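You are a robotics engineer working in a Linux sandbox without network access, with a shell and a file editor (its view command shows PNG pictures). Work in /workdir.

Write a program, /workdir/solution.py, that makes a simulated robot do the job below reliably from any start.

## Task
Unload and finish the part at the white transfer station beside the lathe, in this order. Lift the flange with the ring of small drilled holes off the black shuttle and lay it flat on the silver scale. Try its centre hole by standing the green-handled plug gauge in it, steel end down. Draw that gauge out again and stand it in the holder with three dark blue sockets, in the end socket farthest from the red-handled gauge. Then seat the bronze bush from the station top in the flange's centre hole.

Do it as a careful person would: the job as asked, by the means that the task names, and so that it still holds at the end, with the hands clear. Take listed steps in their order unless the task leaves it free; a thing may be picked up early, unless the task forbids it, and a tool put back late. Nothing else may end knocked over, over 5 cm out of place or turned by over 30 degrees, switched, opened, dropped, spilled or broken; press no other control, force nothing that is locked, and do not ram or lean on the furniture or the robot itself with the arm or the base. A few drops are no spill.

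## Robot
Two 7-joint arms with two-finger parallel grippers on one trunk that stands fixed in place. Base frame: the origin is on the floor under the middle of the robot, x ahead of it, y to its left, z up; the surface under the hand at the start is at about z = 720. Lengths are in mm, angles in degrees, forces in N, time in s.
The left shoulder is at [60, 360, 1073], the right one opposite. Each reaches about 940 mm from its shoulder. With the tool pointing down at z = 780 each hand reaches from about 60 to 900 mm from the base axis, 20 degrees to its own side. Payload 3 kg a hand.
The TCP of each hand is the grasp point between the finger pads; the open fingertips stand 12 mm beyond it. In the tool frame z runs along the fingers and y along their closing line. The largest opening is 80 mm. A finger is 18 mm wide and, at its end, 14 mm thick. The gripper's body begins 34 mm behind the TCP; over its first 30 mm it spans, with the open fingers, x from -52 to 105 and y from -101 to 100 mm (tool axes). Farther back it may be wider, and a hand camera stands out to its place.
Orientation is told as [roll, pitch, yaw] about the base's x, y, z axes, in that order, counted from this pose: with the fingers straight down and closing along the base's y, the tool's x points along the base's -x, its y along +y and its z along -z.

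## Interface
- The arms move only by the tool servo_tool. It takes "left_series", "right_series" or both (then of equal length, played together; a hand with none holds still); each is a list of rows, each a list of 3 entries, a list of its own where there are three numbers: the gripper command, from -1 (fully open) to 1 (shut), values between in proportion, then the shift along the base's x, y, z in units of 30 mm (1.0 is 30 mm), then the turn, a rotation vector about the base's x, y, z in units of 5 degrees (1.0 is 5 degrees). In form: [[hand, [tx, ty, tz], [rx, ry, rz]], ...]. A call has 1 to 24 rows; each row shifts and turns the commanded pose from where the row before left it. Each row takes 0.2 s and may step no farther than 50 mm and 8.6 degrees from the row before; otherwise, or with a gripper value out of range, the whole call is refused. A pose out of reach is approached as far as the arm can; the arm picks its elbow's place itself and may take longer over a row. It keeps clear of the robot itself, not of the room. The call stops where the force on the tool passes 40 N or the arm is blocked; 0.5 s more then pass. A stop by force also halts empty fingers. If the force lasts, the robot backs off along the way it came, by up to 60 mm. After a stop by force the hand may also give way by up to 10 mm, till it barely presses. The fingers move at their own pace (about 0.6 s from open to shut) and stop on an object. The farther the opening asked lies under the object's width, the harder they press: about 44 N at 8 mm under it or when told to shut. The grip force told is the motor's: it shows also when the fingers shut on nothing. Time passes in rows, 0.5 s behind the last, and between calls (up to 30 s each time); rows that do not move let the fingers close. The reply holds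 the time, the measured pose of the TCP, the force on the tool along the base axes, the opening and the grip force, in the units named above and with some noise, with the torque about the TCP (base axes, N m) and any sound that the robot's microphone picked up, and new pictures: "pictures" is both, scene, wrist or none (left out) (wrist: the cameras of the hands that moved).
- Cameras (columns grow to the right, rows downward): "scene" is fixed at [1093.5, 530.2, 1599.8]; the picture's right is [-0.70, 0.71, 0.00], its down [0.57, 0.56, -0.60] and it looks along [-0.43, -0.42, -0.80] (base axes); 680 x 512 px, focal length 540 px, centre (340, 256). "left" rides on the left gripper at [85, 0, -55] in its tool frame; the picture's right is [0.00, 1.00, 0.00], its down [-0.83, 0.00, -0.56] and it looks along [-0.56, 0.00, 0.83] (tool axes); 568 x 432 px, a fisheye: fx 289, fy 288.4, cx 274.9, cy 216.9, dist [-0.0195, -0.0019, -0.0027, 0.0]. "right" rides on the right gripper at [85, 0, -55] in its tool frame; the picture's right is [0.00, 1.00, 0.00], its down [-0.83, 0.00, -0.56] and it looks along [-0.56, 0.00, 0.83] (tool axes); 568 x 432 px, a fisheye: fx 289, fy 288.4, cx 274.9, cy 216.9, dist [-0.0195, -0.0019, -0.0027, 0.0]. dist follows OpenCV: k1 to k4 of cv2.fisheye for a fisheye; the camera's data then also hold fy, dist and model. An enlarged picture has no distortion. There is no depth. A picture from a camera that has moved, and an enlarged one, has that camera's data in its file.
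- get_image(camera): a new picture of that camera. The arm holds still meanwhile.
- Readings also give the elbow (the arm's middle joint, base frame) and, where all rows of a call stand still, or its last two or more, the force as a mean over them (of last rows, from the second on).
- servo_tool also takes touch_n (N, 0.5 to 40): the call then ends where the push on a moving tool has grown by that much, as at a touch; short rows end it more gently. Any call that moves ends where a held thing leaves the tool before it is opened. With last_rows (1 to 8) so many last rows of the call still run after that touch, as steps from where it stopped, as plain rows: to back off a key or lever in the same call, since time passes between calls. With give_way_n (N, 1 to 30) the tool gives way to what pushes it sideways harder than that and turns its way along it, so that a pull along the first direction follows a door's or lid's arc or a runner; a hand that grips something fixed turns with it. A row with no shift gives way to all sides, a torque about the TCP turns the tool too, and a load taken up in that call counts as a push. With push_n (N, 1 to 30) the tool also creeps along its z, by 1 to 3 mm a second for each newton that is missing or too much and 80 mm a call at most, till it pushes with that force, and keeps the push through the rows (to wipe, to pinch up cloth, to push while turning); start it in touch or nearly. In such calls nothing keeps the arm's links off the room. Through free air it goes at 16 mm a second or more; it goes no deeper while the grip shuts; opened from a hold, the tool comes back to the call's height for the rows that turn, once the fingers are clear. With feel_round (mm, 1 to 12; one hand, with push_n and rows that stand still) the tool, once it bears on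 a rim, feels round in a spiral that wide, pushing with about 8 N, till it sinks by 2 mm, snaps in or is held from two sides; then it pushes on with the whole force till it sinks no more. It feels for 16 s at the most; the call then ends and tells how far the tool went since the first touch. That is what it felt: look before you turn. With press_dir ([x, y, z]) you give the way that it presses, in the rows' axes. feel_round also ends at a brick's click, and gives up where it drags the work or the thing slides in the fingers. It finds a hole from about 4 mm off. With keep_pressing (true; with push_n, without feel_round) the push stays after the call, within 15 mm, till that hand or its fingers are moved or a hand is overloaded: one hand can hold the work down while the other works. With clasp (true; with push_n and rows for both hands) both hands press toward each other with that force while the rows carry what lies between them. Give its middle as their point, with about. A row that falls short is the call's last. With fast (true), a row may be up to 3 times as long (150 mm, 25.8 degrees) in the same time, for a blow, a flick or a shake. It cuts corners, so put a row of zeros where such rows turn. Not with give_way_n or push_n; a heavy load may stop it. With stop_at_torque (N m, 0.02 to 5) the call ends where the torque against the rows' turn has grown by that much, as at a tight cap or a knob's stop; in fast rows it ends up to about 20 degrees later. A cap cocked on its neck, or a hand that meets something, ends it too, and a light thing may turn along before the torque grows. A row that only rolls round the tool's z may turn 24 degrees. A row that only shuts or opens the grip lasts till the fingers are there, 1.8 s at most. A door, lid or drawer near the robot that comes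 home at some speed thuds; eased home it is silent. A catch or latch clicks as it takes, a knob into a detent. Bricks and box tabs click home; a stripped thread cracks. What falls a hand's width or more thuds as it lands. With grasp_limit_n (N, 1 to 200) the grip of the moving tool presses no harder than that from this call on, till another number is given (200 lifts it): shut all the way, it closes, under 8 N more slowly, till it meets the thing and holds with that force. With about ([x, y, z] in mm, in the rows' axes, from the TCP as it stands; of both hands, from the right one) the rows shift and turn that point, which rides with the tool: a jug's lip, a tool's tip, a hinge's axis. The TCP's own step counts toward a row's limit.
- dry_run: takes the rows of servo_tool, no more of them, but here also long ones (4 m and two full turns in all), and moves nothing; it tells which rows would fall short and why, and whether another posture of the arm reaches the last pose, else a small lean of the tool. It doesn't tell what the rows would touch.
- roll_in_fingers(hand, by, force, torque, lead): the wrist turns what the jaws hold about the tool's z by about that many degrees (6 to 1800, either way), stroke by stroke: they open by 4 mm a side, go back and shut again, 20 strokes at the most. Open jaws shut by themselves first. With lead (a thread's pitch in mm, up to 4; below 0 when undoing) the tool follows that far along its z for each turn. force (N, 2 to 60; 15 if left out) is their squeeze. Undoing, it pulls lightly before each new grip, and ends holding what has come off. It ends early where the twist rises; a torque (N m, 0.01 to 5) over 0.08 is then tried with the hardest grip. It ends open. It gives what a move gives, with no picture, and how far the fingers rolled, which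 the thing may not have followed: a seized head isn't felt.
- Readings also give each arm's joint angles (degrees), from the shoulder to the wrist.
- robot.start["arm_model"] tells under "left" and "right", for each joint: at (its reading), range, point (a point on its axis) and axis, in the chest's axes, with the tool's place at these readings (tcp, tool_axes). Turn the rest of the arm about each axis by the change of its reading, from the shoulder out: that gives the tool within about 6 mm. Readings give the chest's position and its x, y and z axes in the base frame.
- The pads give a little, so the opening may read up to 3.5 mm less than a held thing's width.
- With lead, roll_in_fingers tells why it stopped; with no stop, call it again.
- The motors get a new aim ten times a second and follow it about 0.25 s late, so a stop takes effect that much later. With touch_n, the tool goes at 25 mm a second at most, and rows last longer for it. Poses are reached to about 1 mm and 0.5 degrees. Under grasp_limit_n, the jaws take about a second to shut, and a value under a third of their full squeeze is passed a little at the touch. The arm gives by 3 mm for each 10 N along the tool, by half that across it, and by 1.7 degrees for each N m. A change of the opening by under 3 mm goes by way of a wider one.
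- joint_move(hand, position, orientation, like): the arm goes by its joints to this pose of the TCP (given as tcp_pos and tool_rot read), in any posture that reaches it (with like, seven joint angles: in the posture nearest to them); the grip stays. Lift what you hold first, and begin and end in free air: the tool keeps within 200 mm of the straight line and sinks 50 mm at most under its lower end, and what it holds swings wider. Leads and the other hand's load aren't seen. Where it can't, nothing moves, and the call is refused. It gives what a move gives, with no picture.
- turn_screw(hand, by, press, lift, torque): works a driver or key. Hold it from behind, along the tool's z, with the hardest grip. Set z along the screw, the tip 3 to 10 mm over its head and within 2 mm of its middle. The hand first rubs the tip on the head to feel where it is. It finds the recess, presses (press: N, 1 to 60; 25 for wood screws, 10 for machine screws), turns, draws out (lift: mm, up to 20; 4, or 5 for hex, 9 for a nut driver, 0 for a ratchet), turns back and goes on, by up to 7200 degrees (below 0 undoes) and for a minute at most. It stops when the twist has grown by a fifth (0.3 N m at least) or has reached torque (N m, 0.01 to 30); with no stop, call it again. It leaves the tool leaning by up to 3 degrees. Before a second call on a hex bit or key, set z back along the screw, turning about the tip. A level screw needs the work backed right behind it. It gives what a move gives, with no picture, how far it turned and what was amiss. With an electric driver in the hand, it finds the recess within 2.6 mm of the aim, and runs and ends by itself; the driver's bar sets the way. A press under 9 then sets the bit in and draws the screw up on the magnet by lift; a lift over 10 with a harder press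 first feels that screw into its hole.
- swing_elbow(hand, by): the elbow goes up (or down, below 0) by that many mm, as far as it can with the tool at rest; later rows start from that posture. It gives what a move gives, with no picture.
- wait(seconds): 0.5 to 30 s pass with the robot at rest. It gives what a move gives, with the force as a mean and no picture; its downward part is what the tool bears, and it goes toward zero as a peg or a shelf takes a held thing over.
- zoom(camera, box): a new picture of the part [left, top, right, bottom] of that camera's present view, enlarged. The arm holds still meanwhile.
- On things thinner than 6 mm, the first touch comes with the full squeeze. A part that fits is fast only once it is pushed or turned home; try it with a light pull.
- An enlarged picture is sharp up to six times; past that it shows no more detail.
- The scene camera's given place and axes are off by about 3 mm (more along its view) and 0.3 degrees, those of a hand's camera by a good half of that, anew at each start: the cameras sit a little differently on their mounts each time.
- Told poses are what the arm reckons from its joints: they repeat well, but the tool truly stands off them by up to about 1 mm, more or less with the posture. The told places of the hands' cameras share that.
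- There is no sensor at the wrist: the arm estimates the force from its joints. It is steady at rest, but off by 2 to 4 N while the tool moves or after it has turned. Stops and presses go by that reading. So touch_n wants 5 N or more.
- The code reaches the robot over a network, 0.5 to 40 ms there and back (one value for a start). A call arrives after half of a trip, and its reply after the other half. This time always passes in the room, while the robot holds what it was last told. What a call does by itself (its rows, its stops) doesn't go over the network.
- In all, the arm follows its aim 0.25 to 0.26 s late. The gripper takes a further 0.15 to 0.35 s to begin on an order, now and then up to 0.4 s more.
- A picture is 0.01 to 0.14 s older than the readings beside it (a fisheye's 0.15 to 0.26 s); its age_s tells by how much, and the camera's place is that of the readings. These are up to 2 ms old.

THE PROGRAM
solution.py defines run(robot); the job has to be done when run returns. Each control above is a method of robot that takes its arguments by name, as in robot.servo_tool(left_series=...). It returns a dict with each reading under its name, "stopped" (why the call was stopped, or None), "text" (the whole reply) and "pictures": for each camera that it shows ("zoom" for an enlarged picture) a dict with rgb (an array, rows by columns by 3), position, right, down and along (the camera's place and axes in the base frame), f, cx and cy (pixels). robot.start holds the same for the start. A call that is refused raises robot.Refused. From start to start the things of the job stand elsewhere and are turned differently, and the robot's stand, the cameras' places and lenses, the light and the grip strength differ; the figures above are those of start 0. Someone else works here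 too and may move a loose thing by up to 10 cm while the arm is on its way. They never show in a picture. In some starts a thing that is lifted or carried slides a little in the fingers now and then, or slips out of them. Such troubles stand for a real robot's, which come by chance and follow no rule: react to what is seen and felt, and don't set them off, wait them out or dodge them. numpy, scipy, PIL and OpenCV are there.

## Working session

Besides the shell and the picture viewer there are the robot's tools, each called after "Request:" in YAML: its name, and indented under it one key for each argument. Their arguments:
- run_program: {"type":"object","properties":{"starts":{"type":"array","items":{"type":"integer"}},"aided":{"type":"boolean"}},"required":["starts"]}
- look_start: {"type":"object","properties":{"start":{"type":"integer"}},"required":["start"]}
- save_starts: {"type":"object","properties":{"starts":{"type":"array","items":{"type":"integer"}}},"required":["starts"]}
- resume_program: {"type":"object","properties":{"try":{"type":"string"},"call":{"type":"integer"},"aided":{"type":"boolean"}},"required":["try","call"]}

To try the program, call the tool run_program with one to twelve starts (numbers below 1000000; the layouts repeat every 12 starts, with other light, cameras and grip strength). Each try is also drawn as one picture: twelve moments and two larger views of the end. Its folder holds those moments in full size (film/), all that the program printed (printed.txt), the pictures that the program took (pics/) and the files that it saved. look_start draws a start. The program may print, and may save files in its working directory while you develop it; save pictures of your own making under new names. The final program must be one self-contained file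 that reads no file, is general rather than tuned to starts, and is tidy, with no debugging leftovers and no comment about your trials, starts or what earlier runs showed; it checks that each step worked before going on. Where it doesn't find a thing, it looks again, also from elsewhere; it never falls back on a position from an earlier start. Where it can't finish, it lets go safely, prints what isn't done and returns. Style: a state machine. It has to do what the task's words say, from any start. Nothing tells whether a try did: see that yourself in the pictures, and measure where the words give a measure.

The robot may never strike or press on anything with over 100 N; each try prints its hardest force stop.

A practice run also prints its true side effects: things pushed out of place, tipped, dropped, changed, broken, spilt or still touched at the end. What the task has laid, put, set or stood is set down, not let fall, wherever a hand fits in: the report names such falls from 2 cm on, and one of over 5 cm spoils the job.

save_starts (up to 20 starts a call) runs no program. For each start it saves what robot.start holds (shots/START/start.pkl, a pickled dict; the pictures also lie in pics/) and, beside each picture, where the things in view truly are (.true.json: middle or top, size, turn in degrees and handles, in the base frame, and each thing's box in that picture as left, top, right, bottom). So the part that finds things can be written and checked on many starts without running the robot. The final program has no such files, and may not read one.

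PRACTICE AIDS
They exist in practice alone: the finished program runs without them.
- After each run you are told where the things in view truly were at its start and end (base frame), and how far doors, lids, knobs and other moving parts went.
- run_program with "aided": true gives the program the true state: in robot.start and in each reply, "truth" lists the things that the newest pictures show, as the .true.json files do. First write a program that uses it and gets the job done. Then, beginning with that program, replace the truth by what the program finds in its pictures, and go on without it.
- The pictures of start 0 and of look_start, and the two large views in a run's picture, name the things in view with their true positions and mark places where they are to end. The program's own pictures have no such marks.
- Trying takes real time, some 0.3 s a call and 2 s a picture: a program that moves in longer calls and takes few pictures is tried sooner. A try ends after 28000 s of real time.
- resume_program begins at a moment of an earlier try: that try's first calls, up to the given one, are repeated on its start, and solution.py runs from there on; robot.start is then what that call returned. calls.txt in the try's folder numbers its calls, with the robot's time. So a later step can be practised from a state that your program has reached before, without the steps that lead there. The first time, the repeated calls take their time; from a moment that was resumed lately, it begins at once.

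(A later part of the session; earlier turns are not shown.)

```bash
cd /workdir/dev; cat src/50_planning* src/60_robot* src/70_handling*
```

```text
# ---------------------------------------------------------------- the arms' build, and planning

UPPER_ARM, FOREARM, FOREARM_DROOP, WRIST_OFFSET, WRIST_LENGTH = 326.6, 392.8, 12.1, 88.0, 207.0
FULL_OPENING, FINGERTIP = 80.0, 12.0
LEAST_ROOM, ROUTE_ROOM, AMPLE_ROOM = 6.0, 18.0, 60.0

# The gripper body and its corners, the box and camera on it, and the last link;
# then that link's beak and cable, which are mirrored on the right arm.
HAND_BALLS = np.vstack([
    balls(22, [0], np.linspace(-82, 82, 9), [-54, -80]), balls(10, [-9, 9], [-93, 93], [-42]),
    balls(18, [-36], [-8, 8], [-48, -68]), balls(24, [90], [-4, 4], [-59]),
    balls(13, [65], [0], [-80]), balls(13, [47], [0], [-92]),
    balls(36, [0], [0], [-92]), balls(50, [0], [0], [-135, -170, -207, -240])])
LEFT_WRIST_BALLS = np.vstack([balls(34, [-12, 12], [60], [-128]), balls(16, [0], [-88, -62], [-112])])
# The forearm, from the wrist to the elbow: how far inward, how far back, and the radius.
FOREARM_BALLS = np.array([[-5, 0, 56], [35, 0, 60], [72, 0, 64], [65, 70, 58], [45, 140, 58],
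                          [10, 210, 60], [0, 300, 70], [0, FOREARM, 100]])
NO_LOAD = np.zeros((0, 4))

Posture = namedtuple("Posture", "wrist elbow hinge slack")


def finger_balls(opening):
    sides = np.array([-1, 1])
    return np.vstack([balls(8, [-3, 3], sides * (opening / 2 + 7), [4, -4]),
                      balls(12, [0], sides * (opening / 2 + 16), [-15, -27])])


def hand_solids(opening):
    """What hides a hand camera's view: the gripper's body and its fingers."""
    return [box((-28, 28), (-105, 105), (-100, -34))] + [
        box((-10, 10), side * (opening / 2 + np.array(ys)), zs)
        for side in (-1, 1) for ys, zs in (((0.5, 16), (-8, FINGERTIP)), ((7, 30), (-35, -6)))]


class Build:
    """An arm's geometry, with the elbow over the line from the shoulder to the wrist."""

    def __init__(self, shoulder, side):
        self.shoulder, self.side = shoulder, side
        self.column = drum(95, (0, shoulder[2] + 70), *shoulder[:2])
        self.balls = np.vstack([HAND_BALLS, LEFT_WRIST_BALLS * [1, side, 1, 1]])

    def easy_yaw(self, points):
        """The yaw that has the last joint in the middle of its range."""
        return bearing(points[..., :3] - self.shoulder) - 45.0 * self.side

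    def poses(self, tools):
        """Poses for tool frames, each yaw counted the way round that the last joint can take."""
        poses = pose_of(tools)
        easy = self.easy_yaw(poses)
        poses[..., 5] = easy + wrap(poses[..., 5] - easy)
        return poses

    def posture(self, poses):
        """Where the joints are, and how far (mm or degrees) the arm is from a limit."""
        tools = frame_of(poses)
        axis = axis_of(tools)
        root = origin_of(tools) - WRIST_LENGTH * axis
        forearm = unit((root - self.shoulder) * [1, 1, 0]) - 0.5 * UP
        for _ in range(4):
            outward = unit(forearm - dot(forearm, axis)[..., None] * axis)
            wrist = root - WRIST_OFFSET * outward
            span = np.linalg.norm(wrist - self.shoulder, axis=-1, keepdims=True)
            ahead = (wrist - self.shoulder) / span
            above = unit(UP - ahead[..., 2:] * ahead)
            rise = np.arccos(np.clip((FOREARM ** 2 + span ** 2 - UPPER_ARM ** 2) / (2 * FOREARM * span), -1, 1))
            droop = rise + np.radians(FOREARM_DROOP)
            forearm = ahead * np.cos(droop) - above * np.sin(droop)
        elbow = wrist - FOREARM * (ahead * np.cos(rise) - above * np.sin(rise))
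        hinge = np.cross(outward, axis)
        bend = np.degrees(np.arccos(dot(forearm, axis).clip(-1, 1)))
        back = -tools[..., :3, 0]
        twist = np.degrees(np.arctan2(dot(back, hinge), dot(back, outward))) + 45.0 * self.side
        roughly = poses[..., 5] - self.easy_yaw(poses)
        twist = roughly + wrap(twist - roughly)
        slack = np.min([UPPER_ARM + FOREARM - span[..., 0], apart(wrist, self.shoulder) - 190.0,
                        bend - 10.0, 2 * (158.0 - np.abs(twist))], axis=0)
        return Posture(wrist, elbow, -self.side * hinge, slack)

    def solids(self, pose):
        """The arm in rough, as it stands in the way of the other arm or of the scene camera."""
        wrist, elbow, hinge, _ = self.posture(pose)
        hand = [box((-32, 32), (-105, 105), (-125, -34)), box((-52, 112), (-20, 20), (-100, -36)),
                box((-10, 10), (-68, 68), (-34, FINGERTIP)), drum(70, (-280, -100))]
        return placed(hand, frame_of(pose)) + [
            rod(wrist - 15 * hinge, wrist + 80 * hinge, 60), rod(wrist + 30 * hinge, elbow, 80),
            rod(elbow, self.shoulder, 100), self.column]


class Planner:
    """Measures the room that an arm, with what it holds, has among solids, and finds it ways.

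    A planner for taking or setting down lets the fingers and the load come right down on things.
    """

    METRIC = np.array([1, 1, 1, 3, 3, 1.8])

    def __init__(self, build, solids, opening, load=NO_LOAD, down=False):
        self.build = build
        self.solids = [*solids, build.column]
        self.balls = np.vstack([build.balls, finger_balls(opening), load])
        self.radii = np.r_[self.balls[:, 3], FOREARM_BALLS[:, 2]]
        self.close = np.zeros(len(self.radii))
        self.close[len(build.balls):len(self.balls)] = down

    def room(self, poses):
        wrist, elbow, hinge, slack = self.build.posture(poses)
        room = np.minimum(slack, AMPLE_ROOM)
        live = np.flatnonzero(room > -AMPLE_ROOM / 4)
        back = unit(elbow - wrist)
        links = [wrist + aside * hinge + behind * back for aside, behind, _ in FOREARM_BALLS]
        centres = np.concatenate([carry_points(frame_of(poses)[live], self.balls[:, :3]),
                                  np.stack(links, axis=1)[live]], axis=1)
        centres[..., 2] += (LEAST_ROOM + 4) * self.close
        lows, highs = (centres - self.radii[:, None]).min(axis=1), (centres + self.radii[:, None]).max(axis=1)
        for solid in self.solids:
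            middle, extent = origin_of(solid.frame), np.abs(solid.frame[:3, :3]) @ solid.half
            gap = np.maximum(lows - middle - extent, middle - extent - highs).max(axis=1)
            near = gap < room[live].clip(0)
            gaps = solid.distance(centres[near]) - self.radii
            gaps += 5 * self.close * (gaps - LEAST_ROOM).clip(0)
            room[live[near]] = np.minimum(room[live[near]], gaps.min(axis=1))
        return room

    def length(self, a, b):
        return np.linalg.norm((b - a) * self.METRIC, axis=-1)

    def line(self, a, b):
        return np.linspace(a, b, 2 + int(self.length(a, b) / 8))

    def paced(self, a, b):
        """A pose for each row from a to b: close together at the ends and where room is tight."""
        poses = self.line(a, b)
        from_ends = np.minimum(self.length(a, poses), self.length(b, poses))
        pace = np.clip(np.minimum(0.5 * self.room(poses), 8 + 0.5 * from_ends), 9, 30)
        rows = np.maximum(self.length(poses[0], poses[1]) / pace[1:], np.abs(poses[1] - poses[0])[3:].sum() / 7.5)
        clock = np.r_[0, np.cumsum(rows + 1e-6)]
        shares = np.interp(np.linspace(0, clock[-1], int(clock[-1]) + 2), clock, np.linspace(0, 1, len(poses)))
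        return a + np.r_[shares[1:], 1][:, None] * (b - a)

    def route(self, start, goal):
        """Corners of a free way: straight, else over the top, else round by random trees."""
        ends = self.room(np.array([start, goal]))

        def free(*corners):
            poses = np.vstack([self.line(a, b) for a, b in zip(corners, corners[1:])])
            wanted = np.minimum(ends[0] - 2 + 0.08 * self.length(start, poses),
                                ends[1] - 2 + 0.08 * self.length(goal, poses))
            return np.all(self.room(poses) >= wanted.clip(max=ROUTE_ROOM))

        if free(start, goal):
            return [start, goal]
        for level in max(start[2], goal[2]) + np.arange(0, 260, 20):
            over_start, over_goal = raised(start, level - start[2]), raised(goal, level - goal[2])
            for bends in ([], [np.r_[over_goal[:3], start[3:]]], [np.r_[over_start[:3], goal[3:]]]):
                corners = [start, over_start, *bends, over_goal, goal]
                if free(*corners):
                    return self.shortened(corners, free)
        corners = self.explore(start, goal, free)
        return corners and self.shortened(corners, free)

    def explore(self, start, goal, free):
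        random = np.random.default_rng(0)
        trees = [[[start]], [[goal]]]
        for attempt in range(1200):
            aim = start + random.uniform(0, 1, 6) * (goal - start)
            aim = raised(aim, 60) + random.normal(0, [90, 90, 70, 6, 10, 30])
            reached = []
            for tree in trees if attempt % 2 else trees[::-1]:
                branch = tree[np.argmin(self.length(np.array([way[-1] for way in tree]), aim))]
                for pose in np.linspace(branch[-1], aim, 2 + int(self.length(branch[-1], aim) / 40))[1:]:
                    if not free(branch[-1], pose):
                        break
                    branch = branch + [pose]
                    tree.append(branch)
                aim = branch[-1]
                reached.append(branch)
            if np.allclose(reached[0][-1], reached[1][-1]):
                corners = reached[0] + reached[1][::-1]
                return corners if attempt % 2 else corners[::-1]
        return None

    @staticmethod
    def shortened(corners, free):
        kept = [0]
        while kept[-1] < len(corners) - 1:
            here = kept[-1]
            kept.append(next(k for k in range(len(corners) - 1, here, -1)
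                             if k == here + 1 or free(corners[here], corners[k])))
        return [corners[k] for k in kept]


# ---------------------------------------------------------------- arms and cameras

FULL_GRIP, LIGHT_GRIP = 200.0, 6.0


class Setback(Exception):
    """Something did not go as it should; the job may try again."""


class Dropped(Setback):
    """The thing is no longer in the fingers."""


class Arm(Build):
    """Moves one arm and keeps its latest readings."""

    def __init__(self, robot, name):
        start = robot.start
        shoulder = np.array(start["arm_model"][name]["point"][1]) @ np.array(start["chest axes"])
        super().__init__(start["chest position"] + shoulder, 1 if name == "left" else -1)
        self.robot, self.name = robot, name
        self.opening = FULL_OPENING
        self.read(start)
        self.aim = self.pose

    def read(self, reply):
        self.tool = frame_of([*reply[f"{self.name}_tcp_pos"], *reply[f"{self.name}_tool_rot"]])
        self.pose = self.poses(self.tool)
        self.width = reply[f"{self.name}_width"]

    def play(self, poses, **options):
        """Pass through the poses, one in each row.  Tell why the arm stopped early, if it did."""
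        for first in range(0, len(poses), 24):
            part = np.array([self.aim, *poses[first:first + 24]])
            axes = Rotation.from_euler("xyz", part[:, 3:], degrees=True)
            turns = (axes[1:] * axes[:-1].inv()).as_rotvec(degrees=True)
            rows = [[1 - 2 * self.opening / FULL_OPENING, (step / 30).tolist(), (twist / 5).tolist()]
                    for step, twist in zip(np.diff(part[:, :3], axis=0), turns)]
            reply = self.robot.servo_tool(**{f"{self.name}_series": rows}, **options)
            self.read(reply)
            self.aim = part[-1]
            lag = np.abs(self.pose - self.aim)
            if reply["stopped"] or lag[:3].max() > 7 or lag[3:].max() > 4:
                self.aim = self.pose
                return reply["stopped"] or "it fell short"
        return None

    def slide(self, goal, pace=8.0, **options):
        """Go straight to a pose, by that many mm in each row, and come to rest."""
        change = np.abs(goal - self.aim)
        rows = int(max(np.linalg.norm(change[:3]) / pace, change[3:].sum() / 3)) + 1
        return self.play([*np.linspace(self.aim, goal, rows + 1)[1:], goal], **options)

    def settle(self, goal):
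        """Go to a pose nearby, and take out what error the arm leaves."""
        for _ in range(3):
            stop = self.slide(goal)
            error = np.abs(self.pose - goal)
            if stop or (error[:3].max() < 0.6 and error[3:5].max() < 0.4):
                return stop
            self.aim = goal + 0.8 * (self.pose - goal)
        self.aim = goal
        return None

    def feel(self, goal, within, force=10.0):
        """Creep toward a pose until something is touched; tell whether that is near enough to it.

        The force is only an estimate, so a touch that comes too early is tried once more.
        """
        for limit in (force, force + 3):
            self.slide(goal, pace=2.5, touch_n=limit)
            if np.linalg.norm(self.pose[:3] - goal[:3]) < within:
                return True
        return False

    def set_fingers(self, opening, force=FULL_GRIP):
        self.opening = opening
        self.play([self.aim] * 4, grasp_limit_n=force)


class Camera:
    """Takes views, corrected for the camera's tint and for how it sits on its mount."""

    def __init__(self, robot, name, arm=None):
        self.robot, self.name, self.arm = robot, name, arm
        self.first = robot.start["pictures"][name]
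        self.cast = colour_cast(self.first)
        self.offset = np.zeros(3)
        if arm:
            view = self.view(self.first)
            guesses = [arm.tool @ frame([0.83 * k, y, -0.56 * k]) for k in (-3, 0, 3) for y in (-1.5, 1.5)]
            self.correct(arm.tool, best_fit(fit_shape([view], OPEN_FINGERS, guess, (3, 3, 3, 0, 0, 0), 4)
                                            for guess in guesses))

    def mount_axes(self):
        return self.arm.tool[:3, :3] if self.arm else np.eye(3)

    def correct(self, known, fit):
        """Shift the camera so that a thing of known place is seen there."""
        if fit.score > FIND_SCORE:
            self.offset += (origin_of(known) - origin_of(fit.frame)) @ self.mount_axes()

    def view(self, picture, blockers=()):
        return View(picture, picture["position"] + self.mount_axes() @ self.offset, self.cast, blockers)

    def take(self, blockers):
        return self.view(self.robot.get_image(camera=self.name)["pictures"][self.name], blockers)

    def enlarge(self, view, points):
        """An enlarged view of those of the points that the view has in its frame."""
        pixels = view.pixels(points[view.frames(points)])
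        if not len(pixels):
            return view
        corners = np.clip([pixels.min(axis=0) - 20, pixels.max(axis=0) + 20], 0, view.size)
        reply = self.robot.zoom(camera=self.name, box=[int(k) for k in corners.ravel()])
        return self.view(reply["pictures"]["zoom"], view.blockers)


# ---------------------------------------------------------------- how things are taken and put

# A step takes a thing to a support, where it sinks by that depth.
Step = namedtuple("Step", "thing support depth words")
LAY_FLANGE, TRY_BORE, STOW_GAUGE, SEAT_BUSH = STEPS = (
    Step(FLANGE, SCALE, 0.0, "lay the flange on the scale"),
    Step(GAUGE, FLANGE, BORE_MOUTH, "stand the green gauge in the flange's centre hole"),
    Step(GAUGE, HOLDER, SOCKET_TOP - SOCKET_FLOOR, "stand the green gauge in the holder"),
    Step(BUSH, FLANGE, COLLAR_SEAT, "seat the bush in the flange"),
)

# A hold is the tool's frame in the thing's frame; the fingers close along the thing's y.
# For each thing: its usual holds with their costs, the heights and pitches of a hold that is still
# good for the job, the opening to take it with, its widths in the fingers, the leans
# at which it may be let go at a stopover, and the thing as spheres.
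Handling = namedtuple("Handling", "holds heights pitches opening widths leans load")


def pitched_holds(height, costs):
    return [(frame_of([0, 0, height, 0, pitch, 0]), cost) for pitch, cost in costs.items()]


def wreath(radius, z, count, size):
    return np.c_[ring(radius, z, count=count)[:, :3], np.full(count, size)]


HANDLING = {
    # One finger goes into the centre hole and the other over the rim.
    FLANGE: Handling([(frame_of([0, side * 51.5, 20, 0, 0, 0]), 0) for side in (-1, 1)],
                     (0, 50), (-45, 45), FULL_OPENING, (70.0, 79.0), (0,),
                     np.vstack([wreath(83, 29, 24, 8), wreath(55, 34, 8, 14), wreath(22, 11, 8, 11)])),
    GAUGE: Handling(pitched_holds(92, {20: 0, 10: 3, 28: 3, 0: 8, 36: 10, 50: 25, -20: 25}),
                    (70, 116), (-30, 55), 50.0, (11.0, 26.0), (0,),
                    np.vstack([balls(16, [0], [0], [14, 26]), balls(10, [0], [0], [48, 64])])),
    # A bush that is upside down is first laid on its side.
    BUSH: Handling(pitched_holds(31, {10: 0, 0: 1, 20: 3, 28: 8, -12: 8, 35: 15, 48: 30}),
                   (23, 38), (-18, 38), 56.0, (26.0, 42.0), (0, 11, 22, 85, 100, 113, 180),
                   balls(18, [0], [0], [16])),
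}
HOVER = 45.0
SPINS = spin(np.arange(0.0, 360.0, 10.0))
SWING_HEIGHT = 101.0
ENTRY_TILT = 11.0

# A way tells which arm takes the thing in which pose, how it then holds it, and in which pose it
# puts it on which support (None for a stopover on the station top), tilting it to which side.
Way = namedtuple("Way", "cost arm pick hold put support side", defaults=[np.inf] + [None] * 6)


def cheapest(ways):
    return min(ways, key=lambda way: way.cost, default=Way())


def tightness(room):
    return np.where(room < LEAST_ROOM, np.inf, (30.0 - room).clip(0) ** 2 / 20)


def has_fallen(name, place):
    return name != FLANGE and slant(axis_of(place)) > 12


def load_of(name, hold):
    load = HANDLING[name].load
    return np.c_[carry_points(np.linalg.inv(hold), load[:, :3]), load[:, 3]]


def leaned(name, angle):
    """The frame of a thing that touches the ground leaning about its y."""
    place = frame(np.zeros(3), turn([0, angle, 0]))
    return frame(-UP * carry_points(place, MODELS[name].hull)[:, 2].min()) @ place if angle else place


def entry(side, ahead, height, tilt):
    """A plug's frame, counted from its seat, as it leans over its low edge to one side along y."""
    return (frame([0, side * ahead, height])
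            @ turned_about([0, side * PLUG_RADIUS, 0], turn([-side * tilt, 0, 0])))


def best_pose(planner, frames, costs, holds, yaw):
    """Choose one of a thing's frames, with room for all the holds; give the first hold's pose there."""
    tools = frames @ holds[0]
    poses = planner.build.poses(tools)
    costs = (costs + 0.02 * np.abs(poses[:, 5] - yaw) + 25 * np.abs(tools[:, 2, 1])
             + np.where(slant(-axis_of(tools)) > 70, np.inf, 0))
    bound = costs + tightness(planner.build.posture(poses).slack)
    live = np.argsort(bound)[:min(400, np.isfinite(bound).sum())]
    if not len(live):
        return None, np.inf
    poses = poses[live]
    passes = [raised(poses, height) for height in (0.0, HOVER / 2, HOVER + 5)]
    passes += [planner.build.poses(frames[live] @ hold) for hold in holds[1:]]
    room = np.min([planner.room(each) for each in passes], axis=0)
    roofed = np.min([planner.room(raised(poses, height)) for height in (90, 130)], axis=0) < 0
    totals = costs[live] + tightness(room) + 6 * roofed
    return poses[totals.argmin()], totals.min()


def scale_margin(points):
    """How far a hub at these points of the scale's frame is from the edge and from the tare key."""
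    edge_gap = np.min(SCALE_HALF - np.abs(points[..., :2]), axis=-1)
    return np.minimum(edge_gap, apart(points, TARE_KEY) - 25) - HUB_RADIUS


def seat_of(step, places):
    """Where the step's thing belongs."""
    if step.support == SCALE:
        return places[SCALE] @ frame(UP * SCALE_TOP)
    if step.support == FLANGE:
        return places[FLANGE] @ frame(UP * (BORE_MOUTH - step.depth))
    ends = sockets(places[HOLDER])[::2]
    return ends[apart(origin_of(ends), origin_of(places[RED_GAUGE])).argmax()]


class Options:
    """The ways to take a step's thing and to put it down, as things stand.  The first arm is preferred."""

    def __init__(self, bench, step, arms):
        self.bench, self.step, self.arms = bench, step, arms
        self.thing, self.handling = step.thing, HANDLING[step.thing]

    def planner(self, arm, hold=None, support=None):
        beneath = {None: (), HOLDER: (HOLDER,)}.get(support, (FLANGE, SCALE))
        load = NO_LOAD if hold is None else load_of(self.thing, hold)
        return Planner(arm, self.bench.obstacles(self.thing, *beneath), self.handling.opening, load, down=True)

    def upright_picks(self, arm, place):
        for hold, cost in self.handling.holds:
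            pose, cost = best_pose(self.planner(arm), place @ SPINS, cost, [hold], arm.aim[5])
            yield Way(cost, arm, pose, hold)

    def fallen_picks(self, arm, place):
        """Fingers across the thing, or a little askew, since it lines itself up as they shut."""
        axis = axis_of(place)
        on_head = slant(axis) > 160
        height = SWING_HEIGHT if self.thing == GAUGE else 6.0 if on_head else COLLAR_SEAT + 1
        point = origin_of(place) + height * axis
        skews = np.arange(-90, 90, 10) if on_head else np.arange(-30, 31, 10) / (1 + (self.thing == BUSH))
        frames = turned_about(point, spin(skews)[:, :3, :3])
        for yaw, pitch in itertools.product(bearing(axis) + np.array([0, 180]), (0, 15, -15, 30, -25, 45)):
            tool = frame_of([*point, 0, pitch, yaw])
            if self.thing == GAUGE:
                hold = frame_of([0, 0, SWING_HEIGHT + 4, 0, pitch, 0])
                tool = frame(UP * (4.5 + min(abs(pitch), 25) / 10)) @ tool
            else:
                across = tool[:3, 1]
                hold = np.linalg.inv(frame(origin_of(place), np.c_[np.cross(across, axis), across, axis])) @ tool
            costs = 0.3 * abs(pitch) + (not on_head) * skews ** 2 / 25
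            pose, cost = best_pose(self.planner(arm), frames, costs, [tool], arm.aim[5])
            yield Way(cost, arm, pose, hold)

    def picks(self, place):
        source = self.fallen_picks if has_fallen(self.thing, place) else self.upright_picks
        return [way._replace(cost=way.cost + 4 * rank) for rank, arm in enumerate(self.arms)
                for way in source(arm, place) if way.cost < np.inf]

    def to_support(self, way):
        step, hold = self.step, way.hold
        _, _, height, _, pitch, _ = pose_of(hold)
        if (axis_of(hold)[2] > 0 or height != np.clip(height, *self.handling.heights)
                or pitch != np.clip(pitch, *self.handling.pitches)):
            return
        points = np.zeros((1, 3))
        if step.support == SCALE:
            points = balls(0, np.arange(-60, 61, 6), np.arange(-84, 85, 6), [0])[:, :3]
            points = points[scale_margin(points) > -10]
        frames = (seat_of(step, self.bench.places) @ frame(points)[:, None] @ SPINS).reshape(-1, 4, 4)
        costs = np.repeat(2 * apart(points, (0, 0)) - 3 * scale_margin(points).clip(max=0), len(SPINS))
        planner = self.planner(way.arm, hold, step.support)
        for side in (-1, 1) if step.support == FLANGE else (0,):
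            holds = [hold, entry(side, 4, step.depth - 3, ENTRY_TILT) @ hold] if side else [hold]
            pose, cost = best_pose(planner, frames, costs, holds, way.pick[5])
            yield way._replace(cost=way.cost + cost, put=pose, support=step.support, side=side)

    def to_spot(self, way, spot):
        planner = self.planner(way.arm, way.hold)
        for lean, sense in itertools.product(self.handling.leans, (1, -1)):
            hold = leaned(self.thing, sense * lean) @ way.hold
            pose, cost = best_pose(planner, spot @ SPINS, 1.5 * lean, [hold], way.pick[5])
            if cost < np.inf:
                return way._replace(cost=way.cost + cost, put=pose, support=None, side=0)
        return Way()

    def direct(self, picks):
        return cheapest(way for pick in picks for way in self.to_support(pick))

    def stopovers(self, picks):
        """Ways to places on the open part of the station top, the roomiest first."""
        grid = balls(0, range(-440, 101, 30), range(-335, -109, 25), [0])[:, :3]
        points = carry_points(self.bench.station, grid)
        room = np.min([grid[:, 1] - STATION_Y[0],
                       *(solid.distance(points + UP * height)
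                         for solid in self.bench.solids(self.thing) for height in (5, 45))], axis=0)
        order = np.argsort(0.02 * apart(points, picks[0].pick) - room.clip(max=70))
        for spot in frame(points[order[room[order] > 28]][:30]):
            way = cheapest(self.to_spot(pick, spot) for pick in picks)
            if way.cost < np.inf:
                yield way, spot

    def best_way(self, picks):
        """Straight to the support if that can be done, else to a place from which it can."""
        way = self.direct(picks)
        if way.cost < np.inf or not picks:
            return way
        ways = (way._replace(cost=way.cost + self.direct(self.picks(spot)).cost)
                for way, spot in self.stopovers(picks))
        return cheapest(itertools.islice((way for way in ways if way.cost < np.inf), 4))
```

```bash
cd /workdir/dev; cat src/80_job*
```

```text
# ---------------------------------------------------------------- the job

SETBACKS_ALLOWED = 14
LOOKOUT_HEIGHT = STATION_TOP + 255.0
LOOKOUTS = np.array([[-400, -120, 0], [-400, 80, 0], [-100, 40, 0], [-60, -240, 0], [-400, -330, 0]])


class Cell:
    """The robot at the station: it looks, and moves its arms clear of what it has seen."""

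    def __init__(self, robot):
        self.robot = robot
        self.arms = [Arm(robot, name) for name in ("left", "right")]
        self.eyes = {arm: Camera(robot, arm.name, arm) for arm in self.arms}
        self.scene = Camera(robot, "scene")
        self.bench = Bench()
        self.held = self.hold = None

    def other(self, arm):
        return self.arms[arm is self.arms[0]]

    def nearer_arm(self, point):
        return min(self.arms, key=lambda arm: apart(arm.shoulder, point))

    def held_place(self):
        return self.arm.tool @ np.linalg.inv(self.hold)

    def check_grip(self):
        if self.held:
            least, most = HANDLING[self.held].widths
            if not least < self.arm.width < most:
                thing, self.held = self.held, None
                self.bench.forget(thing, middle_of(thing, self.held_place()))
                raise Setback(f"the {thing} is not in the fingers")

    # Moving.

    def planner(self, arm):
        other = self.other(arm)
        load = load_of(self.held, self.hold) if self.held and arm is self.arm else NO_LOAD
        solids = self.bench.obstacles(self.held) + other.solids(other.pose)
        return Planner(arm, solids, max(arm.width, arm.opening), load)

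    def went(self, stop):
        """Check that a move has run to its end, and that what was held still is."""
        self.check_grip()
        if stop:
            raise Setback(f"the arm did not get through ({stop})")

    def travel(self, arm, goal, short=0.0):
        """Go to a pose by a free way, slowly where there is little room; maybe stop short of it."""
        planner = self.planner(arm)
        corners = planner.route(arm.aim, goal)
        if corners is None:
            raise Setback(f"the {arm.name} arm finds no free way")
        poses = np.vstack([planner.paced(a, b) for a, b in zip(corners, corners[1:])])
        poses = poses[:np.argmax(apart(poses, goal) < short) + 1] if short else poses
        self.went(arm.play([*poses, poses[-1]]))

    def withdraw(self):
        """Go straight up till the hand and what it holds are clear, or as far as that helps."""
        poses = shifted(self.arm.aim, np.outer(np.arange(0, 70, 5), UP))
        room = self.planner(self.arm).room(poses)
        self.went(self.arm.slide(poses[room.clip(max=ROUTE_ROOM).argmax()], pace=4))

    def park(self, arm):
        pose = np.r_[arm.shoulder + 520 * heading(20.0 * arm.side) + 10 * UP, 0, 0, 0]
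        if np.abs(arm.aim - pose).max() > 10:
            self.travel(arm, pose)

    def engage(self, arm):
        """Make this the working arm, with the other out of its way."""
        self.park(self.other(arm))
        self.arm = arm

    # Looking.

    def take(self, camera):
        blockers = [solid for arm in self.arms for solid in
                    (placed(hand_solids(arm.width), arm.tool) if arm is camera.arm else arm.solids(arm.pose))]
        return camera.take(blockers)

    def behind_load(self, view):
        if not self.held:
            return view
        view = copy.copy(view)
        view.blockers = view.blockers + placed(MODELS[self.held].solids, self.held_place())
        return view

    def glance(self, camera=None):
        """Take a view, with the working hand's camera if no other is named, and learn from it."""
        view = self.take(camera or self.eyes[self.arm])
        if self.held and not camera:
            self.measure_hold(view)
        self.bench.review(self.behind_load(view), [name for name in MODELS if name != self.held])
        return view

    def close_up(self, view, name, place):
        return view if name == FLANGE else self.eyes[self.arm].enlarge(view, outline_points(name, place))

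    def measure_hold(self, view):
        """See how the thing sits in the fingers: it may have slid, or swung about their closing line."""
        self.went(self.arm.play([self.arm.aim]))
        bench, name, place, tool = self.bench, self.held, self.held_place(), self.arm.tool
        views = [self.close_up(view, name, place)]
        fit = unless_outdone(bench.track(views, name, place, 4, (3, 3, 0, 0, 0, 8)),
                             bench.track(views, name, place, 8, LOOSE), 0.12 if name == FLANGE else 0.05)
        if fit.score < SURE_SCORE:
            swings = turned_about(origin_of(tool), turn(np.outer(np.arange(-96, 97, 12), tool[:3, 1])))
            guesses = [frame(-UP * sag) @ swung @ place for swung in swings for sag in (0, 9)]
            rough = best_fit(bench.measure([view], name, guess, 7, LOOSE) for guess in guesses
                             if bench.exposure(view, name, guess) > 0.3)
            views = [self.close_up(view, name, rough.frame)]
            fit = unless_outdone(fit, bench.track(views, name, rough.frame, 4, LOOSE), 0.12)
        if fit.score > KEEP_SCORE:
            self.hold = np.linalg.inv(untwisted(fit.frame, place)) @ tool

    def inspect(self, name, view):
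        """Measure a thing that is close to the working hand."""
        place = self.bench.places[name]
        detail = self.close_up(view, name, place)
        fit = self.bench.examine(self.behind_load(detail), name, place)
        if fit.score < KEEP_SCORE:
            self.bench.missing.add(name)
            raise Setback(f"the {name} is not where it was seen")
        self.bench.note(name, fit.frame, detail.grain(origin_of(place)))
        return fit.frame

    def look_over(self, point, yaw=None):
        """Look down on a point from above all that stands on the station."""
        yaw = self.arm.aim[5] if yaw is None else yaw
        backs, yaws = balls(0, [0, 70, 140, 210], yaw + np.arange(-270, 271, 15), [0])[:, :2].T
        spots = np.r_[point[:2], LOOKOUT_HEIGHT] - backs[:, None] * heading(yaws)
        poses = np.c_[spots, 0 * yaws, 0 * yaws, yaws]
        costs = 3 * tightness(self.planner(self.arm).room(poses)) + 0.4 * backs + 0.3 * np.abs(yaws - yaw)
        if costs.min() < np.inf:
            self.travel(self.arm, poses[costs.argmin()])
        return self.glance()

    def search(self, names):
        """Look for those of the things that are missing: where they were, then all over the station."""
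        def lost():
            return [name for name in names if name in self.bench.missing and name != self.held]

        if lost():
            self.glance(self.scene)
        points = [self.bench.last_seen[name] for name in lost() if name in self.bench.last_seen]
        points += list(carry_points(self.bench.station, LOOKOUTS))
        for point in points:
            if lost():
                self.engage(self.arm if self.held else self.nearer_arm(point))
                self.look_over(point)
            if lost():
                self.glance(self.scene)
        if lost() and not self.held:
            self.park(self.arm)
            view = self.glance(self.scene)
            for point in points:
                self.bench.review(self.scene.enlarge(view, point + ring(230, 50)[:, :3]), lost())
        if lost():
            raise Setback(f"not found: {', '.join(lost())}")


class Job(Cell):
    """The state machine.  Each state is a method that returns the next state."""

    def __init__(self, robot):
        super().__init__(robot)
        self.steps = list(STEPS)
        self.setbacks = Counter()
        self.surveyed = self.centred = False
        self.way = self.rest = None

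    def run(self):
        state = self.survey
        while state:
            try:
                state = state()
            except (Setback, self.robot.Refused) as setback:
                print(f"Setback while going to {self.step.words}: {setback}.")
                state = self.retry(self.recover)

    def retry(self, state):
        self.setbacks[self.step] += 1
        return state if self.setbacks[self.step] <= SETBACKS_ALLOWED else self.give_up

    @property
    def step(self):
        return self.steps[0] if self.steps else STEPS[-1]

    @property
    def options(self):
        return Options(self.bench, self.step, [self.arm, self.other(self.arm)])

    @property
    def depth(self):
        return self.step.depth if self.way.support else 0.0

    def find_things(self):
        self.search([self.step.thing, self.step.support] + [RED_GAUGE] * (self.step is STOW_GAUGE))

    def picks(self):
        if self.held:
            return [Way(0.0, self.arm, self.arm.aim, self.hold)]
        return self.options.picks(self.bench.places[self.step.thing])

    def choose_way(self):
        self.find_things()
        way = self.options.best_way(self.picks())
        if way.cost == np.inf:
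            self.bench.missing.update([self.step.thing, self.step.support])
            raise Setback(f"no hand can take the {self.step.thing} there")
        self.way = way
        self.engage(way.arm)

    def is_done(self, step):
        place = self.bench.places[step.thing]
        miss = origin_of(np.linalg.inv(seat_of(step, self.bench.places)) @ place)
        on_seat = scale_margin(miss) > -14 if step is LAY_FLANGE else np.hypot(*miss[:2]) < 7
        return on_seat and abs(miss[2]) < 5 and slant(axis_of(place)) < (5 if step is LAY_FLANGE else 10)

    # The states.

    def survey(self):
        """Find the station and the things on it."""
        views = [self.take(camera) for camera in (self.scene, *self.eyes.values())]
        for arm, yaw in itertools.product(self.arms, (-20, 15, -55)):
            if self.bench.find_station(views):
                break
            self.engage(arm)
            self.travel(arm, np.r_[arm.shoulder + 520 * heading(yaw * arm.side) + 30 * UP, 0, 0, yaw * arm.side])
            views = [self.take(camera) for camera in (self.scene, self.eyes[arm])]
        if self.bench.station is None:
            print("The station was not found.")
            return self.give_up
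        middle = carry_points(self.bench.station, np.array([[-260.0, -100.0, 0.0]]))[0]
        self.engage(self.nearer_arm(middle))
        overview = self.look_over(middle, bearing(self.bench.station[:3, 0]) - 90 * self.arm.side)
        fit = self.bench.fit_station([overview, *views[1:]], STANDING)
        if fit.score > KEEP_SCORE:
            self.bench.station = fit.frame
        self.scene.correct(self.bench.station, self.bench.fit_station(views[:1], (8, 8, 8, 0, 0, 0)))
        for view in views[::-1]:
            self.bench.review(view, [name for name in MODELS if name in self.bench.missing])
        self.surveyed = True
        return self.locate

    def locate(self):
        """See where the step's things are now, and choose a hand and a hold."""
        self.choose_way()
        if apart(self.arm.pose, self.way.pick) > 60:
            self.look_over(self.bench.last_seen[self.step.thing], self.way.pick[5])
            self.choose_way()
        return self.approach

    def approach(self):
        """Bring the open fingers over the thing, and measure it from there."""
        thing, arm, way = self.step.thing, self.arm, self.way
        expected = self.bench.places[thing]
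        arm.opening = HANDLING[thing].opening
        self.travel(arm, raised(way.pick, HOVER))
        seen = untwisted(self.inspect(thing, self.glance()), expected)
        if self.is_done(self.step) and thing != FLANGE:
            return self.verify
        pose = arm.poses(seen @ np.linalg.inv(expected) @ frame_of(way.pick))
        if has_fallen(thing, expected):
            pose[3:5] = way.pick[3:5]
        planner = self.options.planner(arm)
        if (planner.length(pose, way.pick) > 25 or axis_of(seen) @ axis_of(expected) < 0.95
                or planner.room(planner.line(arm.aim, pose)).min() < 2):
            raise Setback(f"the {thing} or something near it is not where it was seen")
        self.way = way._replace(pick=pose)
        return self.grip

    def grip(self):
        """Lower the fingers round the thing and shut them."""
        thing, arm, pose = self.step.thing, self.arm, self.way.pick
        place = self.bench.places[thing]
        way_in = axis_of(place) if thing == FLANGE else UP
        self.went(arm.slide(shifted(pose, way_in * (HOVER - 5))))
        self.went(arm.settle(shifted(pose, way_in * (28 if thing == FLANGE else 15))))
        if not arm.feel(pose, within=4):
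            raise Setback(f"the fingers met something before they were round the {thing}")
        if not has_fallen(thing, place):
            arm.settle(pose)
        arm.set_fingers(0.0)
        self.held, self.hold = thing, self.way.hold
        self.check_grip()
        return self.swing_up if thing == GAUGE and has_fallen(thing, place) else self.lift

    def swing_up(self):
        """Raise the handle of a fallen gauge in a light grip, so that it swings upright on its plug."""
        arm, place = self.arm, self.bench.places[GAUGE]
        hinge = unit(np.cross(axis_of(place), UP))
        pivot = origin_of(place) - PLUG_RADIUS * np.cross(hinge, axis_of(place))
        spoke = origin_of(place) + SWING_HEIGHT * axis_of(place) - pivot
        arc = turn(np.outer(np.linspace(0, slant(axis_of(place)), 36), hinge)) @ spoke - spoke
        paths = [shifted(arm.aim, arc * [share, share, 1.03]) for share in (0.9, 0.5, 0.0)]
        planner = self.options.planner(arm)
        arm.set_fingers(0.0, LIGHT_GRIP)
        self.went(arm.play(max(paths, key=lambda path: min(planner.room(path[4:]).min(), 10))))
        arm.set_fingers(0.0)
        return self.lift

    def lift(self):
        """Lift the thing clear, and see how it is held."""
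        self.went(self.arm.slide(raised(self.arm.aim, HOVER + 5), pace=4))
        self.bench.forget(self.held, self.arm.pose[:3])
        self.glance()
        return self.carry

    def carry(self):
        """Bring the thing over its resting place, with a look ahead on the way."""
        for short in (150.0, 0.0):
            self.choose_way()
            self.travel(self.arm, raised(self.way.put, HOVER + 5), short)
            if short:
                self.glance(self.scene)
                self.glance()
        self.rest = frame_of(self.way.put) @ np.linalg.inv(self.hold)
        return self.check_scale if self.way.support == SCALE else self.align

    def check_scale(self):
        """Make sure that the scale is still under the flange; else go back to where it can be seen."""
        place = self.bench.places[SCALE]
        views = [self.behind_load(self.take(camera)) for camera in (self.eyes[self.arm], self.scene)]
        fit = self.bench.track(views, SCALE, place)
        if fit.score < KEEP_SCORE and self.setbacks[self.step] < 4:
            self.bench.missing.add(SCALE)
            self.travel(self.arm, self.way.pick)
            raise Setback("the scale is not where it was seen")
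        return self.align

    def align(self):
        """Line the thing up just over its resting place, by sight."""
        arm, way = self.arm, self.way
        for _ in range(4):
            view = self.glance()
            if self.depth:
                self.inspect(way.support, view)
                self.rest = frame(origin_of(seat_of(self.step, self.bench.places)), self.rest[:3, :3])
            home = arm.poses(self.rest @ self.hold)
            planner = self.options.planner(arm, self.hold, way.support)
            if planner.length(home, way.put) > 20 or planner.room(home[None])[0] < 1:
                raise Setback(f"the {self.held} has slid, or its resting place has moved")
            goal = raised(home, self.depth + 6)
            miss = np.linalg.norm(goal[:3] - arm.pose[:3])
            self.went(arm.settle(goal))
            if miss < 2.5 or not self.depth:
                break
        return self.enter if way.side else self.lower

    def enter(self):
        """Dip the edge of the tilted thing into the bore, and right it against the bore's wall."""
        def pose(ahead, height, tilt=ENTRY_TILT):
            return self.arm.poses(self.rest @ entry(self.way.side, ahead, self.depth + height, tilt) @ self.hold)

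        self.went(self.arm.settle(pose(-4.5, 3)))
        righting = [pose(ahead, -3, tilt) for ahead, tilt in np.linspace((2, ENTRY_TILT), (3.5, 0), 12)]
        self.went(self.arm.play([*np.linspace(pose(-4.5, 3), pose(-4.5, -3), 5),
                                 *np.linspace(pose(-4.5, -3), pose(2, -3), 6), *righting]))
        return self.lower

    def lower(self):
        """Lower the thing until it bears on its support, or is well inside it."""
        arm = self.arm
        home = arm.poses(self.rest @ self.hold)
        down = arm.feel(raised(arm.aim, home[2] - 8 - arm.aim[2]), within=8 + max(self.depth - 11, 6))
        self.check_grip()
        if not down:
            raise Setback(f"the {self.held} does not go down")
        if self.way.side:
            dragged = frame((origin_of(self.held_place()) - origin_of(self.rest)) * [1, 1, 0])
            self.rest = dragged @ self.rest
            self.bench.note(FLANGE, dragged @ self.bench.places[FLANGE])
        return self.release

    def release(self):
        """Let go, and draw the fingers clear."""
        arm, thing = self.arm, self.held
        arm.set_fingers(HANDLING[thing].opening)
        self.held = None
        self.bench.note(thing, self.rest if slant(axis_of(self.rest)) > 30 else frame(origin_of(self.rest)))
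        if thing == BUSH and self.way.support:
            return self.press_home
        self.went(arm.slide(raised(arm.aim, HOVER), pace=5))
        if self.way.support:
            return self.verify
        self.glance()
        return self.retry(self.locate)

    def press_home(self):
        """Push the bush down with the fingertips until its collar bears."""
        arm = self.arm
        self.went(arm.slide(raised(arm.aim, 20), pace=5))
        arm.set_fingers(12.0)
        tip = carry_points(arm.tool, FINGERTIP * UP[None])[0]
        self.went(arm.slide(shifted(arm.aim, (origin_of(self.rest) - tip) * [1, 1, 0])))
        arm.feel(raised(arm.aim, origin_of(self.rest)[2] + BUSH_TOP - 6 - tip[2]), within=12, force=14)
        self.went(arm.slide(raised(arm.aim, HOVER - 10)))
        arm.set_fingers(FULL_OPENING)
        return self.verify

    def verify(self):
        """Check that the thing rests by itself where it should."""
        step = self.step
        self.robot.wait(seconds=1.5)
        if step is LAY_FLANGE:
            self.bench.missing.add(SCALE)
            self.inspect(FLANGE, self.look_over(self.bench.last_seen[FLANGE]))
        else:
            view = self.glance()
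            self.inspect(step.thing, view)
            self.inspect(step.support, view)
        self.find_things()
        if not self.is_done(step):
            raise Setback(f"the {step.thing} does not rest where it should")
        if step is LAY_FLANGE and not self.centred and self.can_centre():
            self.centred = True
            return self.locate
        print(f"Done: {step.words}.")
        self.steps.pop(0)
        return self.locate if self.steps else self.finish

    def can_centre(self):
        """Whether a new hold would bring the flange clearly nearer to the middle of the scale."""
        way = self.options.direct(self.picks())
        if way.cost == np.inf:
            return False
        scale, flange = (origin_of(self.bench.places[name]) for name in (SCALE, FLANGE))
        return apart(origin_of(frame_of(way.put) @ np.linalg.inv(way.hold)), scale) < apart(flange, scale) - 20

    def recover(self):
        """Get clear, and take the step up again."""
        if not self.held:
            self.arm.set_fingers(max(self.arm.opening, HANDLING[self.step.thing].opening))
        self.withdraw()
        return self.carry if self.held else self.locate if self.surveyed else self.survey

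    def finish(self):
        self.look_over(origin_of(self.bench.places[FLANGE]))
        self.park(self.arm)
        print("The job is done.")

    def give_up(self):
        """Set down what is held, get clear, and tell what is left."""
        arm, troubles = self.arm, (Setback, self.robot.Refused)
        if self.held:
            with contextlib.suppress(*troubles, StopIteration):
                self.withdraw()
                self.travel(arm, raised(next(self.options.stopovers(self.picks()))[0].put, HOVER))
            with contextlib.suppress(*troubles):
                arm.feel(raised(arm.aim, STATION_TOP - arm.aim[2]), within=0)
        with contextlib.suppress(*troubles):
            self.held = None
            arm.set_fingers(max(arm.opening, HANDLING[self.step.thing].opening))
            arm.slide(raised(arm.aim, HOVER), pace=5)
            self.park(arm)
        print("Not done: " + "; ".join(step.words for step in self.steps) + ".")


def run(robot):
    Job(robot).run()
```

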